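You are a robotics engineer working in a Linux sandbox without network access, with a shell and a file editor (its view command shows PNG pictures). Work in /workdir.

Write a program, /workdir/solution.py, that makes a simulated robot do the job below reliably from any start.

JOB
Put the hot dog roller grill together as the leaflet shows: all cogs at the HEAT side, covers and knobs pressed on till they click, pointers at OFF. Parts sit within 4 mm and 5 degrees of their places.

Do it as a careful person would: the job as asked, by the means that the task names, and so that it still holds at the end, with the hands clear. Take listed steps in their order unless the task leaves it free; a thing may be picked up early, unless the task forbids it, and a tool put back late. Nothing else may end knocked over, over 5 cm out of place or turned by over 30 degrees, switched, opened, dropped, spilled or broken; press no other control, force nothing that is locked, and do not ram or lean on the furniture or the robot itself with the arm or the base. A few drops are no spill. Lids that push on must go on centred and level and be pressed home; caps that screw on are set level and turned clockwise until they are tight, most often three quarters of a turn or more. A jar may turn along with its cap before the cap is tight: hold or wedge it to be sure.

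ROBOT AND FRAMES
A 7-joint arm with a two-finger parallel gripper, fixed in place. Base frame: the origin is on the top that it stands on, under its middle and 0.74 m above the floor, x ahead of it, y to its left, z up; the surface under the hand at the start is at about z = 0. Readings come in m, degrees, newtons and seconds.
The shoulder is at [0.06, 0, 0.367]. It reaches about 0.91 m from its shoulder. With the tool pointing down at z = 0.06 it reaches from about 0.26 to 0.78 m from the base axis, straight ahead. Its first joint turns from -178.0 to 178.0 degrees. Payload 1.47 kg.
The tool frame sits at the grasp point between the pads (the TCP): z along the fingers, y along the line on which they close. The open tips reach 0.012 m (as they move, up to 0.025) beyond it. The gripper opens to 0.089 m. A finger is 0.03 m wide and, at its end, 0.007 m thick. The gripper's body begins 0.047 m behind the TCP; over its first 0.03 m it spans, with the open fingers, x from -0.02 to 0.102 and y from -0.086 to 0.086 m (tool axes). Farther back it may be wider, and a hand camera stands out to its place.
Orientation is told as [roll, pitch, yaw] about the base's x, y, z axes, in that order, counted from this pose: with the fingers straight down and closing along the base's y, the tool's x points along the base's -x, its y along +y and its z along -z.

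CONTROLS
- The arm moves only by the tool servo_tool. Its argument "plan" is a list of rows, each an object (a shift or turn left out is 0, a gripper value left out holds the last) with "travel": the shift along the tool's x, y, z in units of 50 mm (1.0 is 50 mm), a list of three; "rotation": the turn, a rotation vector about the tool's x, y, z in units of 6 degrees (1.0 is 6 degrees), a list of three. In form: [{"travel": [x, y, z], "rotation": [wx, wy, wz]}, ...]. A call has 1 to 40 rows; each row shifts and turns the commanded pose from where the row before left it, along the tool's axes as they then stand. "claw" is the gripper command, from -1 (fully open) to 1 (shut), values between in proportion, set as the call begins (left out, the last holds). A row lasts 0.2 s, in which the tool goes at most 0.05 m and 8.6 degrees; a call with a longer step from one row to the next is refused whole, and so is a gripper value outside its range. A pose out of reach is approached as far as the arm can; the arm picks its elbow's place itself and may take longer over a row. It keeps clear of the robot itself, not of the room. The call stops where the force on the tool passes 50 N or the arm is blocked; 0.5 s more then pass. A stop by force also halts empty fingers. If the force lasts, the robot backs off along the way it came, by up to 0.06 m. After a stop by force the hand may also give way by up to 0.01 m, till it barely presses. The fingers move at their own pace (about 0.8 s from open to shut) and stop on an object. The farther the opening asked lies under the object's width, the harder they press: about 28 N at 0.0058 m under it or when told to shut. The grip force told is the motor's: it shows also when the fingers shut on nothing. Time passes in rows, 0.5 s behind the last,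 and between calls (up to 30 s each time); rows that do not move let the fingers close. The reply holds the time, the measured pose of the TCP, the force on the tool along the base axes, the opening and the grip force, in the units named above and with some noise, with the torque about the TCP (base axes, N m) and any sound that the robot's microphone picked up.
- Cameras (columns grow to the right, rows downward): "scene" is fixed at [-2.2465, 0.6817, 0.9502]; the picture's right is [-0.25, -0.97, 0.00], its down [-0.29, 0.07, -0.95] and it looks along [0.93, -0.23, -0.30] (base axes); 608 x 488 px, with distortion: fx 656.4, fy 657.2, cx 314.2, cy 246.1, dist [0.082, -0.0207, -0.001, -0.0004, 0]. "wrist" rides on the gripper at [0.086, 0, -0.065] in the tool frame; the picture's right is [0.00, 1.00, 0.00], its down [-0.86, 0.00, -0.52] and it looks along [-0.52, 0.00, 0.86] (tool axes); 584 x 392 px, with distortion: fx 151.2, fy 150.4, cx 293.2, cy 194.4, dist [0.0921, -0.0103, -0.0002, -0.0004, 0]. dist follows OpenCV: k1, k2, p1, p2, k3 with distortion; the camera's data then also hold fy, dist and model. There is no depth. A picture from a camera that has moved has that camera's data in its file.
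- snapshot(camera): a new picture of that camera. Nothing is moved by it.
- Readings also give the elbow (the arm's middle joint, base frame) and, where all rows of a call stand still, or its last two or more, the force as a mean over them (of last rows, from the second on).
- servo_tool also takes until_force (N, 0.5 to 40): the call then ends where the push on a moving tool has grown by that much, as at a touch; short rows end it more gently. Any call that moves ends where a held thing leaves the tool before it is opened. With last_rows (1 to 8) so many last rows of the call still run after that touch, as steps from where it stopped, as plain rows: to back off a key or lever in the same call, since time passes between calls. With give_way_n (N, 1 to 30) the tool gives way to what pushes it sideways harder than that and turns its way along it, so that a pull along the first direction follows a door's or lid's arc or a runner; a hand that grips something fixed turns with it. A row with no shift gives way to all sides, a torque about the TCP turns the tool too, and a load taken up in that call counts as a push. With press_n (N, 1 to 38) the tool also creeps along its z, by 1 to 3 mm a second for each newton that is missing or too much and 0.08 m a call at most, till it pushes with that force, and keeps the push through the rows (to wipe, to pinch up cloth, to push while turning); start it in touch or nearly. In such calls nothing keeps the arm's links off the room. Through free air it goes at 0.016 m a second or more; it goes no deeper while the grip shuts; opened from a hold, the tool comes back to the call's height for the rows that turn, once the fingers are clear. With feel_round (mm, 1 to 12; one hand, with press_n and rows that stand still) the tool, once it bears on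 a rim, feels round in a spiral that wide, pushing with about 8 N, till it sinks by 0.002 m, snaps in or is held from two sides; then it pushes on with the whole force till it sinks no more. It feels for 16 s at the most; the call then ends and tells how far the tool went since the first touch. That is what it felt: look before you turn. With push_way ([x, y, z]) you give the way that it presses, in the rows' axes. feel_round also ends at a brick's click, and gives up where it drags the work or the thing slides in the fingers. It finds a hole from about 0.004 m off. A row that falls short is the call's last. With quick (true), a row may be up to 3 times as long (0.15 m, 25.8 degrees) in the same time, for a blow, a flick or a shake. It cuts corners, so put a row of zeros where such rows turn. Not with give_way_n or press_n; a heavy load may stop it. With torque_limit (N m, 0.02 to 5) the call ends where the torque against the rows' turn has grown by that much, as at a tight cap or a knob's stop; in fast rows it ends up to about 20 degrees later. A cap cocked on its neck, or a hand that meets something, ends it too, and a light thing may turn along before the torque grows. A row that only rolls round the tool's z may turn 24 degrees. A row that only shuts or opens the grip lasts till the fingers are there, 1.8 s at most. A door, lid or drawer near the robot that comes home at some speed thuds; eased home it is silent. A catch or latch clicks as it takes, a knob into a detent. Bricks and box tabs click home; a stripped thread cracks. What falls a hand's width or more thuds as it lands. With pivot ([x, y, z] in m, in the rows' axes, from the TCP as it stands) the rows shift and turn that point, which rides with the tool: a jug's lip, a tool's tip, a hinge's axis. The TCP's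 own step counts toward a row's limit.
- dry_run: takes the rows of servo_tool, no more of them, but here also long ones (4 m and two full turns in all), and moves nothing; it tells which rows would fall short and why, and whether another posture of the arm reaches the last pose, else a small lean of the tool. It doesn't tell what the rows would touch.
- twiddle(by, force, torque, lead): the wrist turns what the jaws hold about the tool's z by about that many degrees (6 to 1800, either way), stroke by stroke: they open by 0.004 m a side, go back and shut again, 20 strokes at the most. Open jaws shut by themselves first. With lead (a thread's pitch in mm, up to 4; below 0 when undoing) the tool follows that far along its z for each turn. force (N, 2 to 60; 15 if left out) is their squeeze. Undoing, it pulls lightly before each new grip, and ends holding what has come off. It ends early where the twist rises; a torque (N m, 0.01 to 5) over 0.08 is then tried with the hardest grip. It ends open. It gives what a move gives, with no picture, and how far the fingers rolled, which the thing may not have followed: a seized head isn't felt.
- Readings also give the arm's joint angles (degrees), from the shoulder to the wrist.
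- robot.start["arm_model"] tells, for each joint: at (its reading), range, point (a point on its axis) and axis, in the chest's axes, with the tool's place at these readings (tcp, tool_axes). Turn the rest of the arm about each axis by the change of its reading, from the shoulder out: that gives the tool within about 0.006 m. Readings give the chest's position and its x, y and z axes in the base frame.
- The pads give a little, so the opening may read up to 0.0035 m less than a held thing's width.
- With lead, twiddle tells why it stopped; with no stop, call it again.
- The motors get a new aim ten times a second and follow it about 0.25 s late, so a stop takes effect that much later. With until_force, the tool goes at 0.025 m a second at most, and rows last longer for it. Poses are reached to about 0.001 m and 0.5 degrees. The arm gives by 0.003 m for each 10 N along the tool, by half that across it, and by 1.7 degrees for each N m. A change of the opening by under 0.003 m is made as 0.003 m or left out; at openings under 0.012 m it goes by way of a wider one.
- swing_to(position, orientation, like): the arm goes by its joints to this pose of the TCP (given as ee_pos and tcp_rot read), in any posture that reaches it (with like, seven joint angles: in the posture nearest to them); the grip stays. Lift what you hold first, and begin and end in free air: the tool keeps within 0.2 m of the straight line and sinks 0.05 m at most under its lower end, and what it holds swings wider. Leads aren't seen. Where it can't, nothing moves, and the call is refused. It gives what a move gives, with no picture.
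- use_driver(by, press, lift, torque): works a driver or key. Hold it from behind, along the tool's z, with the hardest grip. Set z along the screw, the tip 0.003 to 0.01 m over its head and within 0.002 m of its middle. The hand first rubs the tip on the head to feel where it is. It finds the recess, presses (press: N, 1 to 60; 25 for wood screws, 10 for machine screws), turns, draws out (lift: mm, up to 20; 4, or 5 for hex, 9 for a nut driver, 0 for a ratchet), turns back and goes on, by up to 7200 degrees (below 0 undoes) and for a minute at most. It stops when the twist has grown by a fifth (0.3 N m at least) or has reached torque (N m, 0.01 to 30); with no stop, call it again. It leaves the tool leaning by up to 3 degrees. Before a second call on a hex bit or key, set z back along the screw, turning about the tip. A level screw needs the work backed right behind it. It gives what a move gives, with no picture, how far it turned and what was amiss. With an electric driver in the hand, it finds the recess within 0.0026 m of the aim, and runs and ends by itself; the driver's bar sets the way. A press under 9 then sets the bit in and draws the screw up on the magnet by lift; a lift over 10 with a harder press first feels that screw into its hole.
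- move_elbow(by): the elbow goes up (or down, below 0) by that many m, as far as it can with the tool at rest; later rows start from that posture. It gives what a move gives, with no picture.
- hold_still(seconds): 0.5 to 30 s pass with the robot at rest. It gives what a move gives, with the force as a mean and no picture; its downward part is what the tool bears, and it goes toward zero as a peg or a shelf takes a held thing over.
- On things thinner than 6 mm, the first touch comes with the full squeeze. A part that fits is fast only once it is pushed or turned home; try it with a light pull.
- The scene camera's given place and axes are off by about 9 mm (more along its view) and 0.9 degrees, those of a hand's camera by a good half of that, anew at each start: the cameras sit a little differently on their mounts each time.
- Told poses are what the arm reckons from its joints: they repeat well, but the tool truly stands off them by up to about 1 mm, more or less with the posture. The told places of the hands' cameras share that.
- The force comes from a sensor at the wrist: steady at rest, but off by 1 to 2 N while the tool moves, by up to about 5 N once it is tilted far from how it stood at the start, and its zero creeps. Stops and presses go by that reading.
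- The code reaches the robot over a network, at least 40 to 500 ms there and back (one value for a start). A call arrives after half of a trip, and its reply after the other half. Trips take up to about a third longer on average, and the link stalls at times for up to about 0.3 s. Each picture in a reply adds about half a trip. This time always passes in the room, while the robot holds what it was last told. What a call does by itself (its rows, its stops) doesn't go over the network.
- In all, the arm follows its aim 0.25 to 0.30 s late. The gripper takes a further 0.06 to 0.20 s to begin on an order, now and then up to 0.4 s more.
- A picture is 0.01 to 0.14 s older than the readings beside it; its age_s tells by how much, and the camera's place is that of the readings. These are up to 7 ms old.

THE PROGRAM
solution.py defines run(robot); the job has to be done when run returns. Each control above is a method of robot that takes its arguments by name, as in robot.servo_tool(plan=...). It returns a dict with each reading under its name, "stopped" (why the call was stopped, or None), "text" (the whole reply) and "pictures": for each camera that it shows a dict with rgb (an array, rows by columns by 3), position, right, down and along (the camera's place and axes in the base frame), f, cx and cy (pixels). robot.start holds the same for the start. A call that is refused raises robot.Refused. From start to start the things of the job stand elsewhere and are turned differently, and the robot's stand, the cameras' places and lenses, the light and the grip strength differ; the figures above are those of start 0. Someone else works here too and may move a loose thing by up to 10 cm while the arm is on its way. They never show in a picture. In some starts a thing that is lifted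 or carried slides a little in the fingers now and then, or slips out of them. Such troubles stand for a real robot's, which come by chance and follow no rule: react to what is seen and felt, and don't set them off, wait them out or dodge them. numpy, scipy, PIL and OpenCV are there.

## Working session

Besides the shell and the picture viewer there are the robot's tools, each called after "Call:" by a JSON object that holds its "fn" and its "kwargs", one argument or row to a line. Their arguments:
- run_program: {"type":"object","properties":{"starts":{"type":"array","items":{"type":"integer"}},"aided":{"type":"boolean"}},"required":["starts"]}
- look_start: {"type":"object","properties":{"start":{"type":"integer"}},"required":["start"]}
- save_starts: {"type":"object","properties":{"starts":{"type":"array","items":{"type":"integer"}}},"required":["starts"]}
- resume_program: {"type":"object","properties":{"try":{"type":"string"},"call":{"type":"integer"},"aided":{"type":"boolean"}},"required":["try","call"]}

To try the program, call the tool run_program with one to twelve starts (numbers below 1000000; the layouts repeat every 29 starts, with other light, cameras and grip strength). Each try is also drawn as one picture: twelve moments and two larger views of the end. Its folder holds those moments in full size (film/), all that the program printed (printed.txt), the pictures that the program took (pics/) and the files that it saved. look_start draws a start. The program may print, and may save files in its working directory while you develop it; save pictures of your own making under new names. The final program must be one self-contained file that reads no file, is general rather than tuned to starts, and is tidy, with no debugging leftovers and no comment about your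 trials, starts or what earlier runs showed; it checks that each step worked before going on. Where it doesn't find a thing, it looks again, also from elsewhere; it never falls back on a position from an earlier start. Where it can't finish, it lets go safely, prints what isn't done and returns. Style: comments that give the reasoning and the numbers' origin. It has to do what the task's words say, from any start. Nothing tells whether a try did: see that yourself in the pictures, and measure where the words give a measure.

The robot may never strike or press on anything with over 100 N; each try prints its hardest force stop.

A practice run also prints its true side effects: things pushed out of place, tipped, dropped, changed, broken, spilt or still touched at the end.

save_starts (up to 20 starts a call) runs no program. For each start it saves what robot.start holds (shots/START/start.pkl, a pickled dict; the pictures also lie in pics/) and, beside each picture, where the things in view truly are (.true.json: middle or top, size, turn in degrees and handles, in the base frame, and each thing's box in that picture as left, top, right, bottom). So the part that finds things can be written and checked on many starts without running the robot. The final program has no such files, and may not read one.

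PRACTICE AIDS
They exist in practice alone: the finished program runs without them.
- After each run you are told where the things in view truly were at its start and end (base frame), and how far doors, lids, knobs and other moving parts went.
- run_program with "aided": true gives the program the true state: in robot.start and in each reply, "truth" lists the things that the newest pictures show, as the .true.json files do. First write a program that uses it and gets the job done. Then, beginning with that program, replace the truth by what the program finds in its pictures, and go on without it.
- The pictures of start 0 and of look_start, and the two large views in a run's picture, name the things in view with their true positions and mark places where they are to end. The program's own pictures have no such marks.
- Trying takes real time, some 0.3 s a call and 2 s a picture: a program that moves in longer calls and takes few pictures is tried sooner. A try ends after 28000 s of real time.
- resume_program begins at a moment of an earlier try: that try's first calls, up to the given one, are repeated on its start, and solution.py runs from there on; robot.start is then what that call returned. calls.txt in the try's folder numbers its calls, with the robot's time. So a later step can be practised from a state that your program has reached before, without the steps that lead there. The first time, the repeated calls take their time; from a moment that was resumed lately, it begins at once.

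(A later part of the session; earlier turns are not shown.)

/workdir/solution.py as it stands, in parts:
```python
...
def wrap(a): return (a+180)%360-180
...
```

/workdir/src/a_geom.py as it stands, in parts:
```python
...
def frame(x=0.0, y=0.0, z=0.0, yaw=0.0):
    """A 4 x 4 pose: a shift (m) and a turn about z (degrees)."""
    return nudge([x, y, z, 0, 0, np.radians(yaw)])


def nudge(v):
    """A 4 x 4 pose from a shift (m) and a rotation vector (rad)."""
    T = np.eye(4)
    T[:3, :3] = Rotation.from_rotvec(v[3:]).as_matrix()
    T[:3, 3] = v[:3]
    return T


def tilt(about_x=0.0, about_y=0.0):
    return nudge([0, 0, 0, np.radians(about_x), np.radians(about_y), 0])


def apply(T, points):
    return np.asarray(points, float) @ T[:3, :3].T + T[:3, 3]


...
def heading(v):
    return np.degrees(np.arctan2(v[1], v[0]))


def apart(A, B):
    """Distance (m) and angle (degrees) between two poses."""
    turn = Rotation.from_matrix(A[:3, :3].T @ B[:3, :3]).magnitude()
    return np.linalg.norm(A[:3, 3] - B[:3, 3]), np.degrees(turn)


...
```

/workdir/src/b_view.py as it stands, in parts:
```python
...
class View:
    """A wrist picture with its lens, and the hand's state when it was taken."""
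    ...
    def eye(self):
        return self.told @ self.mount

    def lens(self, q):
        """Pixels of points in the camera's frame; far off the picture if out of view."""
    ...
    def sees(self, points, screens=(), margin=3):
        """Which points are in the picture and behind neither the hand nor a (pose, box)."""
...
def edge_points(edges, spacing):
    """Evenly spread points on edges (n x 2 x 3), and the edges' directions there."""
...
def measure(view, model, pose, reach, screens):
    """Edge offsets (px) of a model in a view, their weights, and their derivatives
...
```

View /workdir/v/a.png

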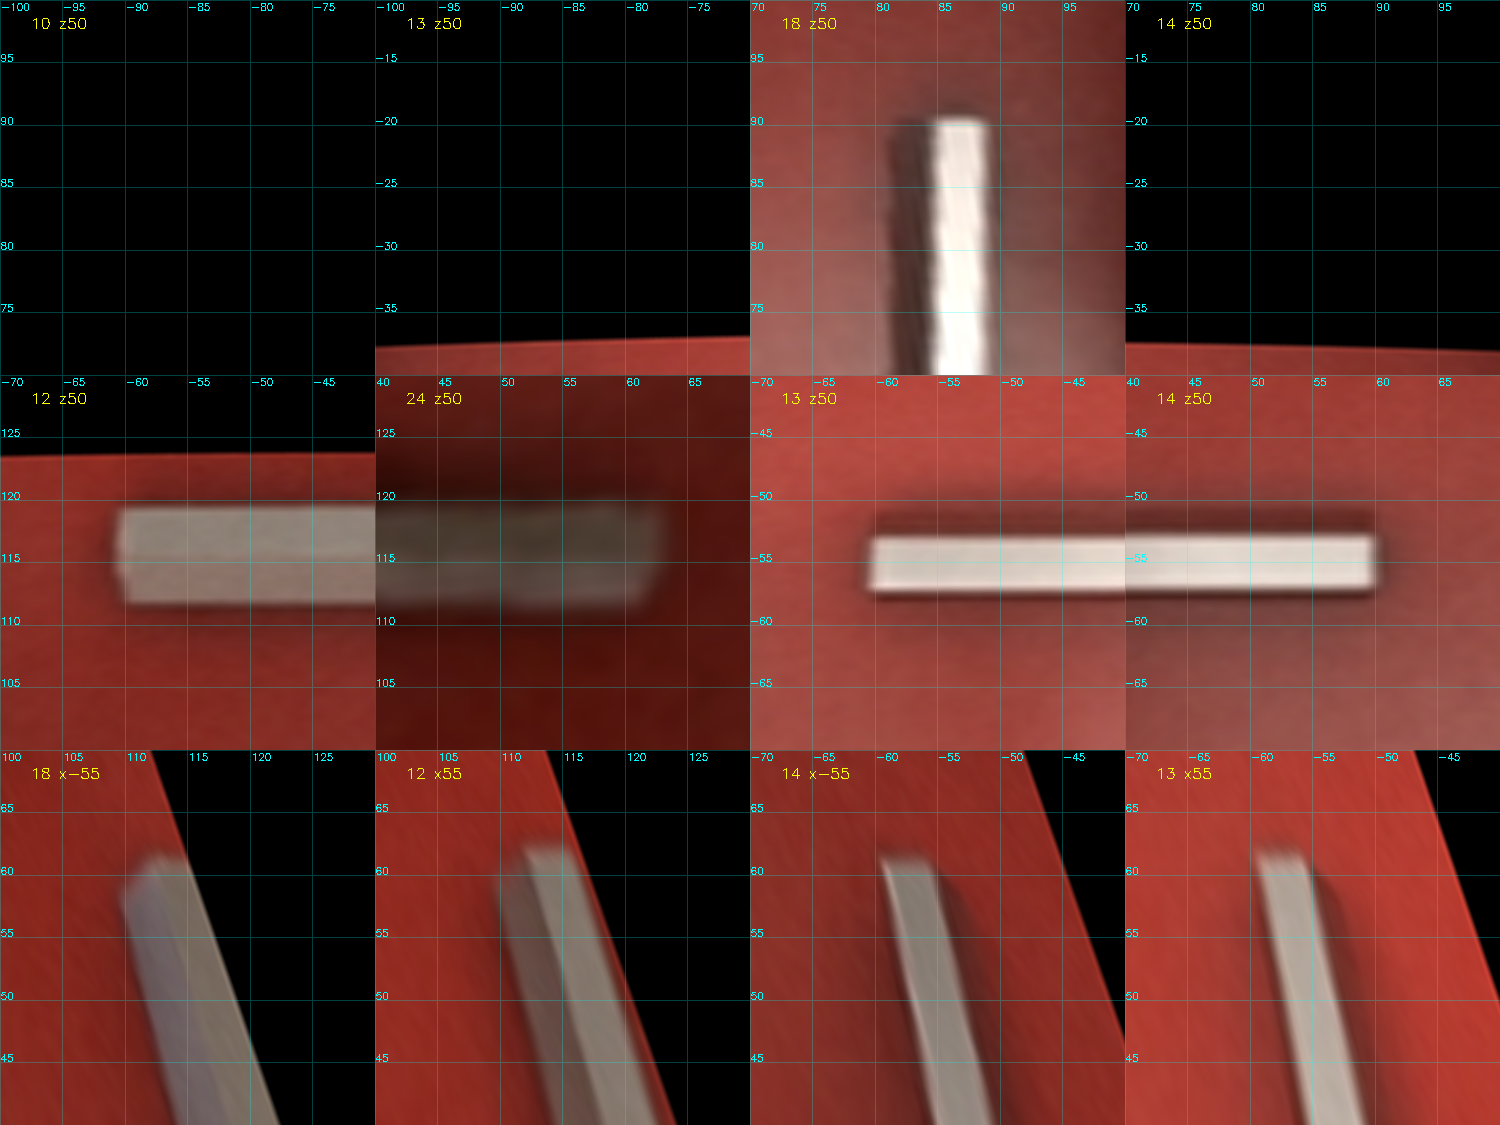

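```bash
cd /workdir; cat >> src/b_view.py <<'E'


def fit(views, model, pose, spread, reaches=(3, 2, 1.5), screens=(), calibrate=False):
    """Settle a model on the edges in some views.

    spread tells how far the pose may be off along and about its own axes (mm,
    degrees; 0 holds it fixed). With calibrate the camera's mount is fitted too.
    Returns the pose and the share of the visible edges that lie where they should.
    """
    sigma = np.r_[spread, [10, 10, 10, 1, 1, 1] if calibrate else np.zeros(6)]
    sigma = sigma * np.tile(np.repeat([MM, np.radians(1)], 3), 2)
    moved = np.zeros(12)        # in units of sigma
    for reach in reaches:
        m = np.vstack([measure(v, model, pose, reach, screens) for v in views])
        if len(m) < 12:
            return pose, 0.0
        offset, weight, A = m[:, 0], m[:, 1], m[:, 2:] * sigma
        step = np.zeros(12)
        for scale in np.geomspace(reach / 2, 0.5, 6):
            # Neighbouring points share their errors, so each counts as if 1 px unsure.
            w = weight / (1 + ((offset - A @ step) / scale) ** 2)
            step = np.linalg.solve(A.T @ (A * w[:, None]) + np.eye(12),
                                   A.T @ (w * offset) - moved)
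        moved += step
        pose = pose @ nudge((step * sigma)[:6])
        if calibrate:
            views[0].mount[:] = views[0].mount @ nudge((step * sigma)[6:])
    return pose, np.mean((weight > 0.1) & (abs(offset - A @ step) < 0.9))


def search(view, model, pose, ranges, screens=()):
    """The pose on a grid round the given one whose edges match the picture best.

    ranges maps an axis of the pose (0 to 5) to (reach, step) in mm or degrees.
    """
    steps = [np.arange(-ranges[k][0], ranges[k][0] + 1e-6, ranges[k][1]) if k in ranges
             else [0.0] for k in range(6)]
    grid = np.array(list(itertools.product(*steps)))
    turns = Rotation.from_rotvec(grid[:, 3:], degrees=True).as_matrix()
    M = inv(view.eye) @ pose
    score = np.zeros(len(grid))
    for channel, edges, spacing in model(M):
        P, way = edge_points(edges, 2 * spacing)
        keep = view.sees(apply(pose, P), screens)
        if not keep.any():
            continue
        P, way = P[keep], way[keep]
        along = view.lens(apply(M, P + 1e-4 * way)) - view.lens(apply(M, P))
        normal = along[:, ::-1] * [-1, 1] / np.linalg.norm(along, axis=1)[:, None]
        soft = cv2.GaussianBlur(view.channels[channel], (0, 0), 1.3)
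        slopes = np.dstack(np.gradient(soft)[::-1])
        uv = view.lens(apply(M, P @ turns.transpose(0, 2, 1) + grid[:, None, :3] * MM))
        uv = uv.astype(np.float32)
        slope = cv2.remap(slopes, uv[..., 0], uv[..., 1], cv2.INTER_LINEAR)
        score += np.sqrt(np.clip((slope * normal).sum(-1) - 1, 0, 16)).sum(1)
    best = grid[score.argmax()]
    return pose @ nudge(np.r_[best[:3] * MM, np.radians(best[3:])])
E
cat > src/c_models.py <<'E'


# ---------------------------------------------------------------- the grill
# Its frame: on the table under its middle, x toward SPEED, y toward the rear.
# All sizes (mm) were measured in calibrated pictures from the wrist camera.

GRILL_WALLS = [box((s * 105, s * 134), (-73, 133), (0, 99)) for s in (-1, 1)]
GRILL_BODY = box((-135, 135), (-134, 134), (0, 50))


def grill_edges(to_camera):
    """Borders of the red paint, which lies to the left of each edge."""
    x, y, _ = inv(to_camera)[:3, 3] / MM
    edges = [[(-100, -77, 50.4), (100, -77, 50.4)],         # the cream panel
             [(126, -130.9, 50.4), (-126, -130.9, 50.4)]]
    if y < 125:                                             # the floor's rear edge
        edges.append([(100, 133.2, 48.7), (-100, 133.2, 48.7)])
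    for s in (-1, 1):
        side = [[(128, -80, 50.4), (128, -128, 50.4)]]      # the panel's end
        # steel beside red on the wall's top, between the slots
        side += [[(120.3, k + 9, 100.2), (120.3, k - 9, 100.2)] for k in (-24, 12, 48, 84)]
        if s * x < 125:                                     # outer edges, as outlines only
            side += [[(134.3, -130, 48.7), (134.3, -80, 48.7)],
                     [(134.6, -70, 100.2), (134.6, 130, 100.2)]]
        edges += list((np.array(side) * [s, 1, 1])[:, ::s])
    return [('green', np.array(edges, float) * MM, 3 * MM)]
E
cat > src/d_arm.py <<'E'


# ---------------------------------------------------------------- the arm

SHOULDER = np.array([0.06, 0.0])
DOWN = np.diag([-1.0, 1.0, -1.0, 1.0])      # the tool at orientation [0, 0, 0]
TIP = 0.025         # the tips' reach beyond the TCP at openings of up to 40 mm
OPEN = 0.0888


class Trouble(Exception):
    """A step did not go as planned; the caller looks again and retries."""


def polar(T):
    """Distance (m) and bearing (degrees) of a pose from the shoulder's upright."""
    v = T[:2, 3] - SHOULDER
    return np.linalg.norm(v), heading(v)


def shifted(T, by):
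    """A pose shifted along the base's axes."""
    return frame(*by) @ T


def raised(T, dz):
    return shifted(T, (0, 0, dz))


def hand_pose(r, bearing, z, roll=0.0, lean=0.0):
    """Fingers down, leaning outward; at roll 0 the camera is on the outer side."""
    return (frame(*SHOULDER, z, bearing) @ frame(r) @ tilt(about_y=-lean)
            @ frame(yaw=180 - roll) @ DOWN)


def unroll(T):
    """Split a tool pose into its lean (a level rotation vector) and the wrist's roll."""
    axis = np.cross([0, 0, -1.0], T[:3, 2])
    lean = axis / max(np.linalg.norm(axis), 1e-9) * np.arccos(np.clip(-T[2, 2], -1, 1))
    camera = Rotation.from_rotvec(-lean).apply(T[:3, 0])
    return lean, wrap(polar(T)[1] - heading(camera))


def between(A, B, t):
    """The pose a share t of the way from A to B round the shoulder. The wrist's roll
    is blended as a joint angle, so it never passes its stop at 180 degrees."""
    a, b = [np.r_[polar(T), T[2, 3], unroll(T)[1],
                  frame(yaw=-polar(T)[1])[:3, :3] @ unroll(T)[0]] for T in (A, B)]
    r, bearing, z, roll, *lean = a + t * (b - a)
    return (frame(*SHOULDER, z, bearing) @ nudge([r, 0, 0, *lean])
            @ frame(yaw=180 - roll) @ DOWN)


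class Kinematics:
    """The arm's joints, from robot.start['arm_model']."""

    def __init__(self, start):
        model = start['arm_model']
        chest = np.eye(4)
        chest[:3, :3], chest[:3, 3] = np.transpose(start['chest axes']), start['chest position']
        self.at, self.range = np.array(model['at']), np.array(model['range'])
        self.points = apply(chest, model['point'])
        self.axes = np.array(model['axis']) @ chest[:3, :3].T
        self.axes /= np.linalg.norm(self.axes, axis=1)[:, None]
        tool = np.eye(4)
        tool[:3, :3], tool[:3, 3] = np.transpose(model['tool_axes']), model['tcp']
        self.tool = chest @ tool

    def forward(self, q):
        """The tool's pose, and each joint's point and axis."""
        turns = Rotation.from_rotvec(self.axes * (q - self.at)[:, None], degrees=True)
        T, points, axes = np.eye(4), [], []
        for R, point, axis in zip(turns.as_matrix(), self.points, self.axes):
            points.append(apply(T, point))
            axes.append(T[:3, :3] @ axis)
            joint = np.eye(4)
            joint[:3, :3], joint[:3, 3] = R, point - R @ point
            T = T @ joint
        return T @ self.tool, np.array(points), np.array(axes)

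    def posture(self, T):
        """Joint angles for a tool pose with the elbow up, or None if there are none."""
        q = np.array([polar(T)[1], 10, 0, 120, 0, 40, unroll(T)[1]])
        for _ in range(30):
            now, points, axes = self.forward(q)
            error = np.r_[T[:3, 3] - now[:3, 3],
                          0.3 * Rotation.from_matrix(T[:3, :3] @ now[:3, :3].T).as_rotvec()]
            if np.linalg.norm(error) < 0.5 * MM:
                return q
            J = np.vstack([np.cross(axes, now[:3, 3] - points).T, 0.3 * axes.T])
            J[:, 2] = 0     # the upper arm does not roll: that keeps the elbow up
            step = np.degrees(J.T @ np.linalg.solve(J @ J.T + 1e-4 * np.eye(6), error))
            q = np.clip(q + step * min(1, 20 / abs(step).max()),
                        self.range[:, 0] + 3, self.range[:, 1] - 3)
        return None


class Arm:
    """The robot's controls in terms of 4 x 4 poses, with each move checked."""

    def __init__(self, robot):
        self.robot, self.state = robot, robot.start
        self.kinematics = Kinematics(robot.start)
        self.mount = np.eye(4)

    @property
    def tool(self):
        T = np.eye(4)
        T[:3, :3] = Rotation.from_euler('xyz', self.state['tcp_rot'], degrees=True).as_matrix()
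        T[:3, 3] = self.state['ee_pos']
        return T @ DOWN

    @property
    def gap(self):
        return self.state['finger_gap']

    def look(self):
        picture = self.robot.snapshot(camera='wrist')['pictures']['wrist']
        return View(picture, self.tool, self.gap, self.mount)

    def rows(self, target, step):
        """Servo rows for a straight move of step m a row, and two to come to rest."""
        start = self.tool
        distance, angle = apart(start, target)
        n = int(max(1, np.ceil(distance / step), np.ceil(angle / 7)))
        turn = Rotation.from_matrix(start[:3, :3].T @ target[:3, :3]).as_rotvec() / n
        shift = start[:3, :3].T @ (target[:3, 3] - start[:3, 3]) / n
        return [{'travel': (Rotation.from_rotvec(-k * turn).apply(shift) / 0.05).tolist(),
                 'rotation': (np.degrees(turn) / 6).tolist()}
                for k in range(n)] + [{'travel': [0, 0, 0]}] * 2

    def servo(self, target, step=0.03, **options):
        step = max(step, apart(self.tool, target)[0] / 37)
        self.state = self.robot.servo_tool(plan=self.rows(target, step), **options)

    def fingers(self, gap):
        self.state = self.robot.servo_tool(plan=[{'travel': [0, 0, 0]}],
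                                           claw=1 - 2 * gap / OPEN)

    def swing(self, target):
        q = self.kinematics.posture(target)
        if q is None:
            raise Trouble('a pose is out of reach')
        angles = Rotation.from_matrix((target @ DOWN)[:3, :3]).as_euler('xyz', degrees=True)
        self.state = self.robot.swing_to(position=target[:3, 3].tolist(),
                                         orientation=angles.tolist(), like=q.tolist())
E
cat > dbg.py <<'E'


# ==== development only
import pickle as _pk, time as _tm
class Rec:
    def __init__(s,r):
        s._r=r; s.start=r.start; s.Refused=r.Refused; s.log=[('start',{},r.start)]; s.truth=r.start.get('truth'); s.quiet=False
    def __getattr__(s,n):
        def f(**k):
            try: out=getattr(s._r,n)(**k)
            except s.Refused as e:
                s.log.append((n,k,str(e))); print(f'  #{len(s.log)-1} {n} REFUSED',e); raise
            s.log.append((n,k,out))
            if out.get('truth'): s.truth=out['truth']
            kk={a:(len(b) if a=='plan' else (round(b,2) if isinstance(b,float) else b)) for a,b in k.items() if a not in('position','orientation','like')}
            if n=='snapshot': print(f'  #{len(s.log)-1} snap')
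            elif 'ee_pos' in out:
                known=('time_s','ee_pos','tcp_rot','force','moment','finger_gap','grasp_force','joint angles','elbow','chest position','chest axes','text','pictures','truth','stopped')
                print(f'  #{len(s.log)-1} {n[:5]}',kk,'t%.0f'%out['time_s'],out['ee_pos'],out['tcp_rot'],'F',out['force'],'M',out['moment'],'g',out['finger_gap'],out['grasp_force'],'q',[round(x) for x in out['joint angles']],out['stopped'] or '',{a:b for a,b in out.items() if a not in known} or '')
            else: print(f'  #{len(s.log)-1} {n}',out.get('text','')[:300])
            return out
        return f
_run=run
def run(robot):
    r=Rec(robot)
    try: _run(r)
    finally:
        _pk.dump(r.log,open('log.pkl','wb'))
        print('cpu',_tm.process_time())
E
cat > e1.py <<'E'

def tru(r,name): return [t for t in r.truth if t['name']==name]
def tp(t,z=None): return frame(t['centre'][0],t['centre'][1],t['centre'][2] if z is None else z,t['yaw'])
def travel(a,T,z=0.19):
    A=a.tool.copy(); A[2,3]=max(A[2,3],z); 
    if a.tool[2,3]<z-0.01: a.servo(A)
    B=T.copy(); B[2,3]=max(B[2,3],z)
    n=int(np.ceil(max(abs(polar(A)[1]-polar(B)[1])/40,0.01)))
    for k in range(1,n+1): a.swing(between(A,B,k/n))
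    a.servo(T)
def best(c): return min(c,key=lambda T:abs(unroll(T)[1]))
def show(r,name,G):
    for t in tru(r,name): print('   truth',name,(apply(inv(G),t['centre'])*1000).round(1),round(wrap(t['yaw']-heading(G[:,0])),1),t['tilt'],t['foot_top_z'])
def run(r):
    a=Arm(r)
    a.servo(raised(a.tool,0.42-a.tool[2,3]))
    a.swing(hand_pose(0.3,polar(a.tool)[1],0.45,0,25)); a.look()
    G=tp(tru(r,'roller grill')[0],0); rg,az=polar(G)
    TT={}
    for d in (45,-45,0):
        a.swing(hand_pose(0.28,az+d,0.42,0,25)); a.servo(a.tool); a.look()
        for t in r.truth: TT[(t['name'],tuple(t['centre']))]=t
    TT=list(TT.values())
    V=[];Gs=[]
    for roll in (0,-100,100):
        a.swing(hand_pose(rg,az,0.24,roll)); a.servo(a.tool); v=a.look(); V.append(v)
        scr=[(G,b) for b in GRILL_WALLS]
        g=search(v,grill_edges,G,{0:(18,3),1:(18,3),2:(10,5),5:(2,2)},scr)
        g,sh=fit([v],grill_edges,g,(10,10,10,0,0,2),screens=[(g,b) for b in GRILL_WALLS]); Gs.append(g); print('view',g[:3,3].round(4),sh)
    A=np.vstack([np.c_[np.eye(3)[:,:2],-v.told[:3,:3]] for v in V]); x=np.linalg.lstsq(A,np.concatenate([g[:3,3] for g in Gs]),rcond=None)[0]
    a.mount[:3,3]=x[2:]; G=frame(x[0],x[1],0,heading(Gs[0][:,0]))
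    G,sh=fit(V,grill_edges,G,(5,5,0,0,0,2),(4,3,2,1.5),[(G,b) for b in GRILL_WALLS],True)
    print('G',G[:3,3],heading(G[:,0]),sh,a.mount[:3,3]*1000,Rotation.from_matrix(a.mount[:3,:3]).as_rotvec(degrees=True))
    def cycle(name,P,goals,grasps,w,depth=0.003,force=8):
        c=[(P@g,Q@g) for g in grasps for Q in goals]
        pick,place=min(c,key=lambda pq:abs(unroll(pq[0])[1])**2+abs(unroll(pq[1])[1])**2+3e4*polar(pq[0])[0]*(name=='drip pan'))
        print('==',name)
        travel(a,raised(pick,0.10)); a.look()
        a.fingers(w); a.servo(raised(pick,0.035)); a.look()
        a.servo(pick,0.01,until_force=8); a.servo(pick); a.fingers(0); a.look()
        a.servo(raised(pick,0.03),0.01); a.state=r.hold_still(seconds=0.6); a.look(); show(r,name,a.tool@DOWN)
        travel(a,raised(place,0.04)); a.look(); a.servo(raised(place,0.02)); a.servo(raised(place,0.02)); a.look(); show(r,name,G)
        a.servo(raised(place,-depth),0.002,until_force=force); print(a.state['text']); a.look(); show(r,name,G)
        return place
    def leave(name,w):
        a.fingers(w); a.servo(raised(a.tool,0.04),0.01); a.look(); show(r,name,G)
    t=[t for t in TT if t['name']=='drip pan'][0]
    cycle('drip pan',tp(t,0),[G@frame(0,0.03,0.05,k) for k in (0,180)],[frame(yaw=k)@frame(0,0.079,0.0305,f)@DOWN for k in (0,90,180,270) for f in (0,180)][:],0.025) if 0 else None
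    P=tp(t,0); c=[P@frame(yaw=k) for k in (0,90,180,270)]; P=min(c,key=lambda P:polar(P@frame(0,0.079))[0])
    cycle('drip pan',P,[G@frame(0,0.03,0.05,180)],[frame(0,0.079,0.0305,f)@DOWN for f in (0,180)],0.025); leave('drip pan',0.014)
    R=sorted([t for t in TT if t['name']=='roller'],key=lambda t:-np.linalg.norm(np.array(t['centre'])-G[:3,3]))
    for t,y in zip(R,(102,66,30,-6,-42)):
        cycle('roller',tp(t),[G@frame(0,y*MM,0.086)],[frame(yaw=f)@frame(-0.02,0,0.019)@DOWN for f in (0,180)],0.036); leave('roller',0.028)
    t=min([t for t in TT if t['name']=='bearing cover'],key=lambda t:polar(tp(t))[0])
    pl=cycle('bearing cover',tp(t,0)@frame(yaw=90),[G@frame(0.12,0.03,0.1,k) for k in (90,-90)],[frame(0,0,0.030,f)@DOWN for f in (0,180)],0.044,force=5)
    for k in range(4):
        a.servo(raised(a.tool,-0.004),0.001,until_force=8); print(a.state['text']); 
        if a.state['force'][2]>32: break
    a.look(); show(r,'bearing cover',G); leave('bearing cover',0.04)
    for t,x in zip([t for t in TT if t['name']=='control knob'],(-0.085,0.085)):
        pl=cycle('control knob',tp(t,0),[G@frame(x,-0.108,0.0504)],[frame(0,0,0.029,f)@DOWN for f in (-90,-45,-135)],0.044,force=5)
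        for k in range(4):
            a.servo(raised(a.tool,-0.004),0.001,until_force=8); print(a.state['text']); 
            if a.state['force'][2]>32: break
        a.look(); show(r,'control knob',G); leave('control knob',0.04)
    travel(a,hand_pose(rg,az,0.24)); a.look()
    a.fingers(0); travel(a,hand_pose(0.4,az-50,0.05)); a.look()
E
cat src/[a-d]_*.py e1.py dbg.py > solution.py; python3 -c "import solution"
```

```text
(no output)
```

Call:
{"fn": "run_program", "kwargs": {
  "starts": [23],
  "aided": true
}}

```text
start 23: the program crashed; ended at 8 s after 7 calls; force stops 0; side effects: none; picture: runs/009_start23/film.png
truly, at the start (base frame, m): roller grill middle [0.421, 0.047, 0.055], turned -50.0 degrees; drip pan middle [0.509, -0.217, 0.009], turned -50.0 degrees; roller middle [0.176, 0.366, 0.024], turned 32.0 degrees; roller middle [0.201, 0.325, 0.024], turned -148.0 degrees; roller middle [0.226, 0.286, 0.024], turned 32.0 degrees; roller middle [0.25, 0.246, 0.024], turned 32.0 degrees; roller middle [0.276, 0.205, 0.024], turned -148.0 degrees; bearing cover middle [0.687, -0.137, 0.008], turned 46.0 degrees; control knob middle [0.586, -0.357, 0.01], turned -93.0 degrees; bearing cover middle [0.841, -0.097, 0.008], turned 120.0 degrees; control knob middle [0.669, -0.243, 0.01], turned 87.0 degrees; grill leaflet middle [0.599, 0.239, 0.133], turned -44.0 degrees; drying cradle middle [0.226, 0.285, 0.012], turned -58.0 degrees
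truly, at the end (base frame, m): roller grill middle [0.421, 0.047, 0.055], turned -50.0 degrees; drip pan middle [0.509, -0.217, 0.009], turned -50.0 degrees; roller middle [0.176, 0.366, 0.024], turned 32.0 degrees; roller middle [0.201, 0.325, 0.024], turned -148.0 degrees; roller middle [0.226, 0.286, 0.024], turned 32.0 degrees; roller middle [0.25, 0.246, 0.024], turned 32.0 degrees; roller middle [0.276, 0.205, 0.024], turned -148.0 degrees; bearing cover middle [0.687, -0.137, 0.008], turned 46.0 degrees; control knob middle [0.586, -0.357, 0.01], turned -93.0 degrees; bearing cover middle [0.841, -0.097, 0.008], turned 120.0 degrees; control knob middle [0.669, -0.243, 0.01], turned 87.0 degrees; drying cradle middle [0.226, 0.285, 0.012], turned -58.0 degrees
  #1 servo {'plan': 7} t2 [0.4636, 0.11, 0.4206] [0.0, 0.0, -0.1] F [0.1, 0.1, -0.2] M [-0.02, 0.02, 0.0] g 0.0887 0.1 q [101, -40, -63, 112, -35, 89, -134]  {'mean force': [-0.16, 0.11, 0.19], "joints allow a turn about the tool's z of": [330.0, -60.0]}
  #2 swing {} t5 [0.3498, 0.0783, 0.4498] [0.0, 24.8, -164.7] F [0.0, 0.5, -0.2] M [-0.06, -0.02, -0.03] g 0.0887 0.1 q [15, -57, 0, 148, 0, 64, 0]  
  #3 snap
  #4 swing {} t7 [0.2306, 0.2219, 0.4199] [0.1, 24.8, -127.7] F [-0.2, 0.2, 0.1] M [-0.03, -0.01, 0.0] g 0.0887 0.0 q [51, -63, 1, 155, 1, 63, -1]  
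  #5 servo {'plan': 3} t8 [0.2309, 0.2217, 0.4202] [-0.1, 24.8, -127.8] F [0.2, 0.0, -0.2] M [0.01, 0.02, 0.02] g 0.0887 0.0 q [51, -63, 1, 155, 1, 63, -1]  {'mean force': [0.03, 0.16, -0.01], "joints allow a turn about the tool's z of": [190.0, -250.0]}
  #6 snap
  #7 swing_to REFUSED it found no way there; nothing moved
cpu 0.3890218
Traceback (most recent call last):
  File "solution.py", line 519, in run
    try: _run(r)
         ~~~~^^^
  File "solution.py", line 447, in run
    a.swing(hand_pose(0.28,az+d,0.42,0,25)); a.servo(a.tool); a.look()
    ~~~~~~~^^^^^^^^^^^^^^^^^^^^^^^^^^^^^^^^
  File "solution.py", line 425, in swing
    self.state = self.robot.swing_to(position=target[:3, 3].tolist(),
                 ~~~~~~~~~~~~~~~~~~~^^^^^^^^^^^^^^^^^^^^^^^^^^^^^^^^^
  File "solution.py", line 503, in f
    try: out=getattr(s._r,n)(**k)
             ~~~~~~~~~~~~~~~^^^^^
Refused: it found no way there; nothing moved
```

```bash
cd /workdir; sed -i 's/hand_pose(0.3,polar(a.tool)\[1\],0.45,0,25)/hand_pose(0.36,polar(a.tool)[1],0.40,0,10)/; s/hand_pose(0.28,az+d,0.42,0,25)/hand_pose(0.42,az+d,0.36,0,20)/' e1.py; cat src/[a-d]_*.py e1.py dbg.py > solution.py; python3 -c "import solution"
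```

```text
(no output)
```

Call:
{"fn": "run_program", "kwargs": {
  "starts": [23],
  "aided": true
}}

```text
start 23: the program ran to its end; ended at 350 s after 287 calls; force stops 0; side effects: none; picture: runs/010_start23/film.png
truly, at the start (base frame, m): roller grill middle [0.421, 0.047, 0.055], turned -50.0 degrees; drip pan middle [0.509, -0.217, 0.009], turned -50.0 degrees; roller middle [0.176, 0.366, 0.024], turned 32.0 degrees; roller middle [0.201, 0.325, 0.024], turned -148.0 degrees; roller middle [0.226, 0.286, 0.024], turned 32.0 degrees; roller middle [0.25, 0.246, 0.024], turned 32.0 degrees; roller middle [0.276, 0.205, 0.024], turned -148.0 degrees; bearing cover middle [0.687, -0.137, 0.008], turned 46.0 degrees; control knob middle [0.586, -0.357, 0.01], turned -93.0 degrees; bearing cover middle [0.841, -0.097, 0.008], turned 120.0 degrees; control knob middle [0.669, -0.243, 0.01], turned 87.0 degrees; grill leaflet middle [0.599, 0.239, 0.133], turned -44.0 degrees; drying cradle middle [0.226, 0.285, 0.012], turned -58.0 degrees
truly, at the end (base frame, m): roller grill middle [0.421, 0.047, 0.055], turned -50.0 degrees; drip pan middle [0.444, 0.065, 0.059], turned 40.0 degrees; roller middle [0.499, 0.112, 0.086], turned -50.0 degrees; roller middle [0.472, 0.089, 0.086], turned -50.0 degrees; roller middle [0.228, 0.287, 0.023], turned 32.0 degrees; roller middle [0.418, 0.042, 0.086], turned -50.0 degrees; roller middle [0.389, 0.019, 0.086], turned -50.0 degrees; bearing cover middle [0.521, -0.026, 0.109], turned 130.0 degrees; control knob middle [0.283, 0.042, 0.062], turned -50.0 degrees; bearing cover middle [0.841, -0.097, 0.008], turned 120.0 degrees; control knob middle [0.393, -0.088, 0.062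], turned -50.0 degrees
 5: the force on the tool changed by as much as was asked; the commanded pose now lies on the row's line, as far along as the tool got
  #275 snap
   truth control knob [ -85.7 -107.9   62. ] -0.2 0 [0.052, 0.072]
   truth control knob [  86.  -107.7   68. ] 0.8 1 [0.058, 0.079]
  #276 servo {'plan': 1, 'claw': 0.1} t335 [0.3901, -0.0898, 0.0868] [0.6, 0.5, -94.7] F [-6.9, -1.5, 1.8] M [0.1, -0.31, -0.04] g 0.0391 0.0 q [-18, 10, 3, 155, 0, 14, -101]  {'mean force': [-5.05, -0.97, 1.6], "joints allow a turn about the tool's z of": [320.0, -120.0]}
  #277 servo {'plan': 6} t336 [0.3938, -0.0892, 0.1271] [0.5, 0.4, -94.5] F [0.1, 0.0, -0.4] M [0.0, 0.01, -0.01] g 0.0405 0.0 q [-18, 2, 3, 155, 1, 23, -101]  {'mean force': [-0.06, 0.06, -0.27], "joints allow a turn about the tool's z of": [270.0, -70.0]}
  #278 snap
   truth control knob [ -85.7 -107.9   62. ] -0.2 0 [0.052, 0.072]
   truth control knob [  84.6 -107.9   62. ] -0.2 0 [0.052, 0.072]
  #279 servo {'plan': 5} t338 [0.394, -0.0893, 0.1904] [0.5, 0.4, -94.5] F [0.0, 0.1, -0.4] M [0.0, 0.0, -0.02] g 0.0405 0.2 q [-18, -10, 3, 153, 2, 36, -102]  {'mean force': [-0.14, 0.01, -0.07], "joints allow a turn about the tool's z of": [320.0, -80.0]}
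  #280 swing {} t341 [0.4211, 0.0468, 0.2405] [0.0, -0.2, -172.4] F [-0.2, 0.1, -0.1] M [-0.02, -0.03, -0.01] g 0.0405 0.1 q [5, -13, 3, 146, 1, 47, -1]  
  #281 servo {'plan': 3} t342 [0.421, 0.0471, 0.2396] [0.2, 0.2, -172.9] F [-0.1, -0.2, 0.1] M [0.04, -0.01, -0.01] g 0.0405 0.0 q [5, -13, 3, 146, 1, 47, 0]  {'mean force': [-0.22, -0.29, -0.08], "joints allow a turn about the tool's z of": [180.0, -180.0]}
  #282 snap
  #283 servo {'plan': 1, 'claw': 1.0} t344 [0.421, 0.0471, 0.2396] [0.2, 0.2, -172.9] F [-0.1, -0.4, -0.2] M [0.06, -0.02, -0.01] g 0.0 20.8 q [5, -13, 3, 146, 1, 47, 0]  {'mean force': [-0.23, -0.3, -0.12], "joints allow a turn about the tool's z of": [180.0, -180.0]}
  #284 swing {} t346 [0.4244, -0.1151, 0.2148] [0.1, -0.1, 162.2] F [0.1, -0.1, -0.3] M [0.02, 0.03, 0.0] g 0.0 20.8 q [-16, -6, -1, 144, 0, 42, 1]  
  #285 swing {} t347 [0.3537, -0.2707, 0.1899] [-0.3, 0.0, 137.5] F [0.1, 0.5, -0.4] M [-0.07, 0.03, -0.02] g 0.0 21.0 q [-29, 0, -14, 142, 0, 38, -1]  
  #286 servo {'plan': 7} t350 [0.3548, -0.2711, 0.0501] [0.3, 0.0, 137.1] F [-0.1, 0.1, 0.1] M [-0.02, 0.0, -0.02] g 0.0 21.0 q [-32, 25, -8, 142, 12, 14, -9]  {'mean force': [0.21, -0.2, -0.3], "joints allow a turn about the tool's z of": [220.0, -220.0]}
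  #287 snap
cpu 2.365534759
```

```bash
cd /workdir; grep -v "snap$" runs/010_start23/printed.txt | sed -e "s/{'mean force': \(\[[^]]*\]\), \"joints.*\]\(.*\)}/mf\1\2/" -e "s/q \[[^]]*\]//" -e "s/'plan': //" | cut -c1-200 | sed -n '8,75p'
```

```text
  #11 servo {3} t15 [0.4765, 0.0543, 0.36] [0.0, 20.1, -172.7] F [0.3, 0.2, 0.0] M [-0.02, 0.02, -0.01] g 0.0887 0.0   mf[0.24, -0.03, 0.04]
  #13 swing {} t16 [0.4208, 0.0465, 0.2397] [0.1, 0.0, -172.7] F [0.2, 0.3, 0.0] M [-0.04, 0.03, 0.0] g 0.0887 0.1   
  #14 servo {3} t18 [0.421, 0.0466, 0.2401] [0.1, 0.0, -172.7] F [0.1, 0.3, -0.3] M [-0.04, 0.02, 0.0] g 0.0887 0.2   mf[0.23, 0.16, -0.14]
view [0.431  0.0475 0.0016] 0.9433497536945813
  #16 swing {} t20 [0.4211, 0.047, 0.2398] [0.1, 0.1, -72.5] F [0.3, 0.2, 0.0] M [-0.04, 0.04, 0.0] g 0.0887 0.0   
  #17 servo {3} t22 [0.4211, 0.047, 0.2399] [0.1, 0.1, -72.6] F [0.4, 0.3, -0.1] M [-0.04, 0.06, 0.0] g 0.0887 0.1   mf[0.35, 0.27, -0.16]
view [0.4173 0.0558 0.0018] 0.979539641943734
  #19 swing {} t26 [0.4213, 0.047, 0.2402] [0.0, 0.0, 87.6] F [0.1, -0.1, -0.2] M [0.02, 0.02, 0.0] g 0.0887 0.0   
  #20 servo {3} t28 [0.4211, 0.0469, 0.2399] [0.0, 0.0, 87.7] F [0.2, -0.1, -0.2] M [0.01, 0.04, 0.0] g 0.0887 0.1   mf[0.2, -0.02, -0.15]
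view [0.4205 0.0363 0.0017] 0.9635036496350365
G [0.42070008 0.04625826 0.        ] -49.76891173994051 0.9585448392554992 [0.23878265 7.02762446 6.55538609] [-0.143841    0.04671953 -0.16047005]
== drip pan
  #22 swing {} t30 [0.4585, -0.1558, 0.1899] [0.2, -0.1, 40.1] F [-0.2, 0.3, -0.3] M [-0.04, -0.02, 0.0] g 0.0887 0.1   
  #23 servo {4} t32 [0.4576, -0.1574, 0.1311] [-0.2, 0.3, 40.1] F [0.0, 0.3, 0.2] M [-0.05, 0.01, 0.0] g 0.0887 0.0   mf[0.15, 0.08, -0.11]
  #25 servo {1, 'claw': 0.44} t34 [0.4576, -0.1573, 0.131] [-0.2, 0.3, 40.1] F [0.1, 0.2, 0.0] M [-0.03, 0.02, 0.0] g 0.0249 0.0   mf[0.04, 0.19, 0.09]
  #26 servo {5} t36 [0.4588, -0.1565, 0.0657] [-0.1, -0.3, 39.6] F [0.4, 0.3, 0.1] M [-0.04, 0.06, 0.0] g 0.0249 0.1   mf[0.58, 0.1, -0.12]
  #28 servo {6, 'until_force': 8} t38 [0.4583, -0.1563, 0.0297] [0.3, 0.0, 40.1] F [0.2, 0.2, -0.1] M [-0.03, 0.03, 0.0] g 0.0249 0.0   mf[0.18, 0.22, -0.19]
  #29 servo {3} t39 [0.4578, -0.1569, 0.0309] [-0.4, 0.1, 40.1] F [0.2, 0.2, -0.1] M [-0.03, 0.03, 0.0] g 0.0249 0.1   mf[0.19, 0.23, 0.09]
  #30 servo {1, 'claw': 1.0} t40 [0.4578, -0.1569, 0.0309] [-0.3, 0.1, 40.1] F [0.0, 0.7, 1.6] M [0.15, -0.19, 0.0] g 0.0029 25.3   mf[0.18, 0.28, 0.25]
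  #32 servo {5} t42 [0.4579, -0.1566, 0.0603] [0.0, 0.1, 40.1] F [0.0, 0.3, -1.5] M [0.03, 0.07, 0.0] g 0.0029 25.2   mf[0.05, 0.27, -1.32]
  #33 hold_ {'seconds': 0.6} t43 [0.4579, -0.1566, 0.0602] [0.0, 0.1, 40.1] F [0.2, 0.1, -1.6] M [0.05, 0.08, 0.0] g 0.0029 24.9   {'mean force': [0.12, 0.22, -1.57]}
   truth drip pan [ -0.5 -78.5 -23.2] -90.1 1 [0.027, 0.048]
  #35 servo {7} t45 [0.4585, -0.1562, 0.1906] [0.0, 0.1, 40.1] F [0.1, 0.3, -1.4] M [0.02, 0.06, 0.01] g 0.0029 25.5   mf[-0.34, 0.38, -0.92]
  #36 swing {} t47 [0.3827, 0.0143, 0.1899] [0.0, 0.0, 130.2] F [0.1, 0.6, -1.1] M [-0.13, 0.08, -0.01] g 0.0032 25.0   
  #37 servo {5} t49 [0.3839, 0.0148, 0.1206] [0.0, 0.0, 130.1] F [0.2, 0.2, -1.2] M [-0.09, 0.09, 0.0] g 0.0032 26.0   mf[0.39, 0.28, -1.43]
  #39 servo {3} t50 [0.3825, 0.0151, 0.1007] [0.0, 0.0, 130.1] F [0.2, 0.4, -1.0] M [-0.12, 0.1, -0.01] g 0.0032 25.2   mf[0.34, 0.26, -1.27]
  #40 servo {3} t51 [0.3841, 0.0145, 0.1003] [0.1, 0.0, 130.6] F [0.1, 0.3, -1.1] M [-0.11, 0.08, 0.0] g 0.0032 25.3   mf[0.19, 0.3, -1.01]
   truth drip pan [ 0.7 29.9 77. ] 90.8 1 [0.066, 0.087]
  #42 servo {14, 'until_force': 8} t54 [0.3836, 0.0152, 0.081] [-0.3, 0.1, 130.1] F [0.2, 0.0, 0.2] M [-0.1, -0.04, -0.01] g 0.0029 25.3  stopped in row 13: the force on the tool changed by as much as
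time_s: 54.5
ee_pos: [0.3836, 0.0152, 0.081]
tcp_rot: [-0.3, 0.1, 130.1]
force: [0.2, 0.0, 0.2]
moment: [-0.1, -0.04, -0.01]
finger_gap: 0.0029
grasp_force: 25.3
joint angles: [2.1, 9.7, 0.5, 158.6, 0.3, 11.4, 52.2]
elbow: [0.1611, 0.0039, 0.647]
joints allow a turn about the tool's z of: [170.0, -280.0]
chest position: [-0.0001, -0.0001, 0.367]
chest axes: [[1.0, 0.0, 0.0], [0.0, 1.0, 0.0], [0.0, 0.0, 1.0]]
stopped in row 13: the force on the tool changed by as much as was asked; the commanded pose now lies on the row's line, as far along as the tool got
   truth drip pan [ 0.7 29.9 59. ] 89.8 0 [0.05, 0.068]
  #44 servo {1, 'claw': 0.68} t56 [0.3837, 0.0151, 0.081] [-0.3, 0.1, 130.1] F [0.0, 0.3, -0.3] M [-0.06, 0.0, 0.0] g 0.0141 0.1   mf[0.03, 0.2, -0.06]
  #45 servo {6} t57 [0.3833, 0.0151, 0.1208] [-0.3, 0.1, 130.1] F [0.0, 0.3, 0.0] M [-0.05, 0.0, -0.01] g 0.0141 0.1   mf[-0.08, 0.23, 0.12]
   truth drip pan [ 0.7 29.9 59. ] 89.8 0 [0.05, 0.068]
== roller
  #47 servo {5} t59 [0.3833, 0.015, 0.1903] [-0.3, 0.1, 130.1] F [-0.1, 0.0, -0.1] M [-0.01, 0.0, 0.0] g 0.0141 0.1   mf[-0.27, 0.08, 0.28]
  #48 swing {} t60 [0.3506, 0.2159, 0.1903] [-0.2, -0.1, 171.2] F [0.0, 0.0, -0.2] M [0.0, -0.01, 0.0] g 0.0141 0.1   
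  #49 swing {} t63 [0.1937, 0.3763, 0.1901] [0.2, 0.1, -148.0] F [0.1, 0.1, -0.1] M [-0.03, 0.01, 0.0] g 0.0141 0.1   
  #50 servo {4} t65 [0.1929, 0.377, 0.1428] [-0.1, -0.2, -147.9] F [-0.2, 0.2, -0.2] M [-0.05, -0.03, 0.01] g 0.0141 0.1   mf[0.12, 0.36, -0.28]
  #52 servo {1, 'claw': 0.19} t66 [0.1929, 0.377, 0.1428] [-0.1, -0.2, -147.9] F [-0.1, 0.1, -0.2] M [-0.02, -0.01, 0.0] g 0.0359 0.0   mf[-0.1, 0.19, -0.19]
  #53 servo {5} t68 [0.1918, 0.3769, 0.0781] [-0.1, -0.3, -147.9] F [-0.1, 0.0, 0.1] M [0.0, -0.01, 0.0] g 0.0359 0.1   mf[0.18, 0.18, -0.11]
  #55 servo {6, 'until_force': 8} t70 [0.1938, 0.3763, 0.0433] [-0.1, 0.4, -148.0] F [-0.1, 0.3, 0.1] M [-0.05, -0.01, 0.0] g 0.0359 0.0   mf[-0.02, 0.28, -0.01]
  #56 servo {3} t72 [0.1929, 0.3772, 0.0432] [0.3, 0.0, -148.0] F [0.2, 0.2, -0.1] M [-0.03, 0.03, 0.0] g 0.0359 0.0   mf[0.04, 0.2, -0.09]
  #57 servo {1, 'claw': 1.0} t73 [0.1931, 0.3768, 0.0432] [0.3, 0.0, -148.1] F [0.4, -1.0, -0.1] M [-0.01, -0.09, 0.01] g 0.0228 28.1   mf[0.26, -0.34, 0.15]
  #59 servo {5} t74 [0.1924, 0.3769, 0.0726] [-0.2, -0.1, -148.0] F [0.0, 0.3, -1.3] M [-0.03, -0.03, -0.01] g 0.0228 27.9   mf[-0.13, 0.27, -1.21]
  #60 hold_ {'seconds': 0.6} t76 [0.1924, 0.3769, 0.0726] [-0.2, -0.1, -148.0] F [-0.1, 0.3, -1.3] M [-0.04, -0.04, 0.0] g 0.0228 28.1   {'mean force': [-0.07, 0.34, -1.3]}
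   truth roller [ 20.5   0.1 -19.6] -180.0 2 [0.036, 0.07]
   truth roller [ 20.4  47.4 -48.5] 0.0 2 [0.007, 0.04]
   truth roller [ 20.4  94.5 -48.3] -180.0 2 [0.007, 0.04]
   truth roller [ 20.4 141.7 -48.1] -180.0 2 [0.007, 0.04]
   truth roller [ 20.4 188.9 -48. ] 0.0 2 [0.007, 0.04]
  #62 servo {6} t78 [0.1922, 0.3765, 0.1901] [-0.2, -0.1, -148.0] F [-0.2, 0.1, -1.1] M [0.0, -0.06, -0.01] g 0.0228 27.7   mf[-0.18, -0.1, -0.84]
  #63 swing {} t79 [0.3828, 0.285, 0.1903] [-0.1, -0.1, 171.1] F [-0.3, -0.4, -1.7] M [0.04, -0.06, -0.01] g 0.0228 28.6   
  #64 swing {} t82 [0.5111, 0.0982, 0.1897] [0.0, -0.1, 130.3] F [0.0, 0.3, -1.5] M [-0.07, -0.02, -0.01] g 0.0228 28.0   
  #65 servo {4} t84 [0.5124, 0.0952, 0.1459] [-0.1, -0.1, 130.3] F [0.1, 0.2, -1.2] M [-0.06, 0.0, 0.0] g 0.0228 27.8   mf[0.29, 0.23, -1.55]
  #67 servo {3} t85 [0.5112, 0.0963, 0.1244] [0.3, 0.3, 130.3] F [-0.2, 0.1, -1.5] M [-0.04, -0.05, 0.0] g 0.0228 27.8   mf[0.17, 0.16, -1.72]
```

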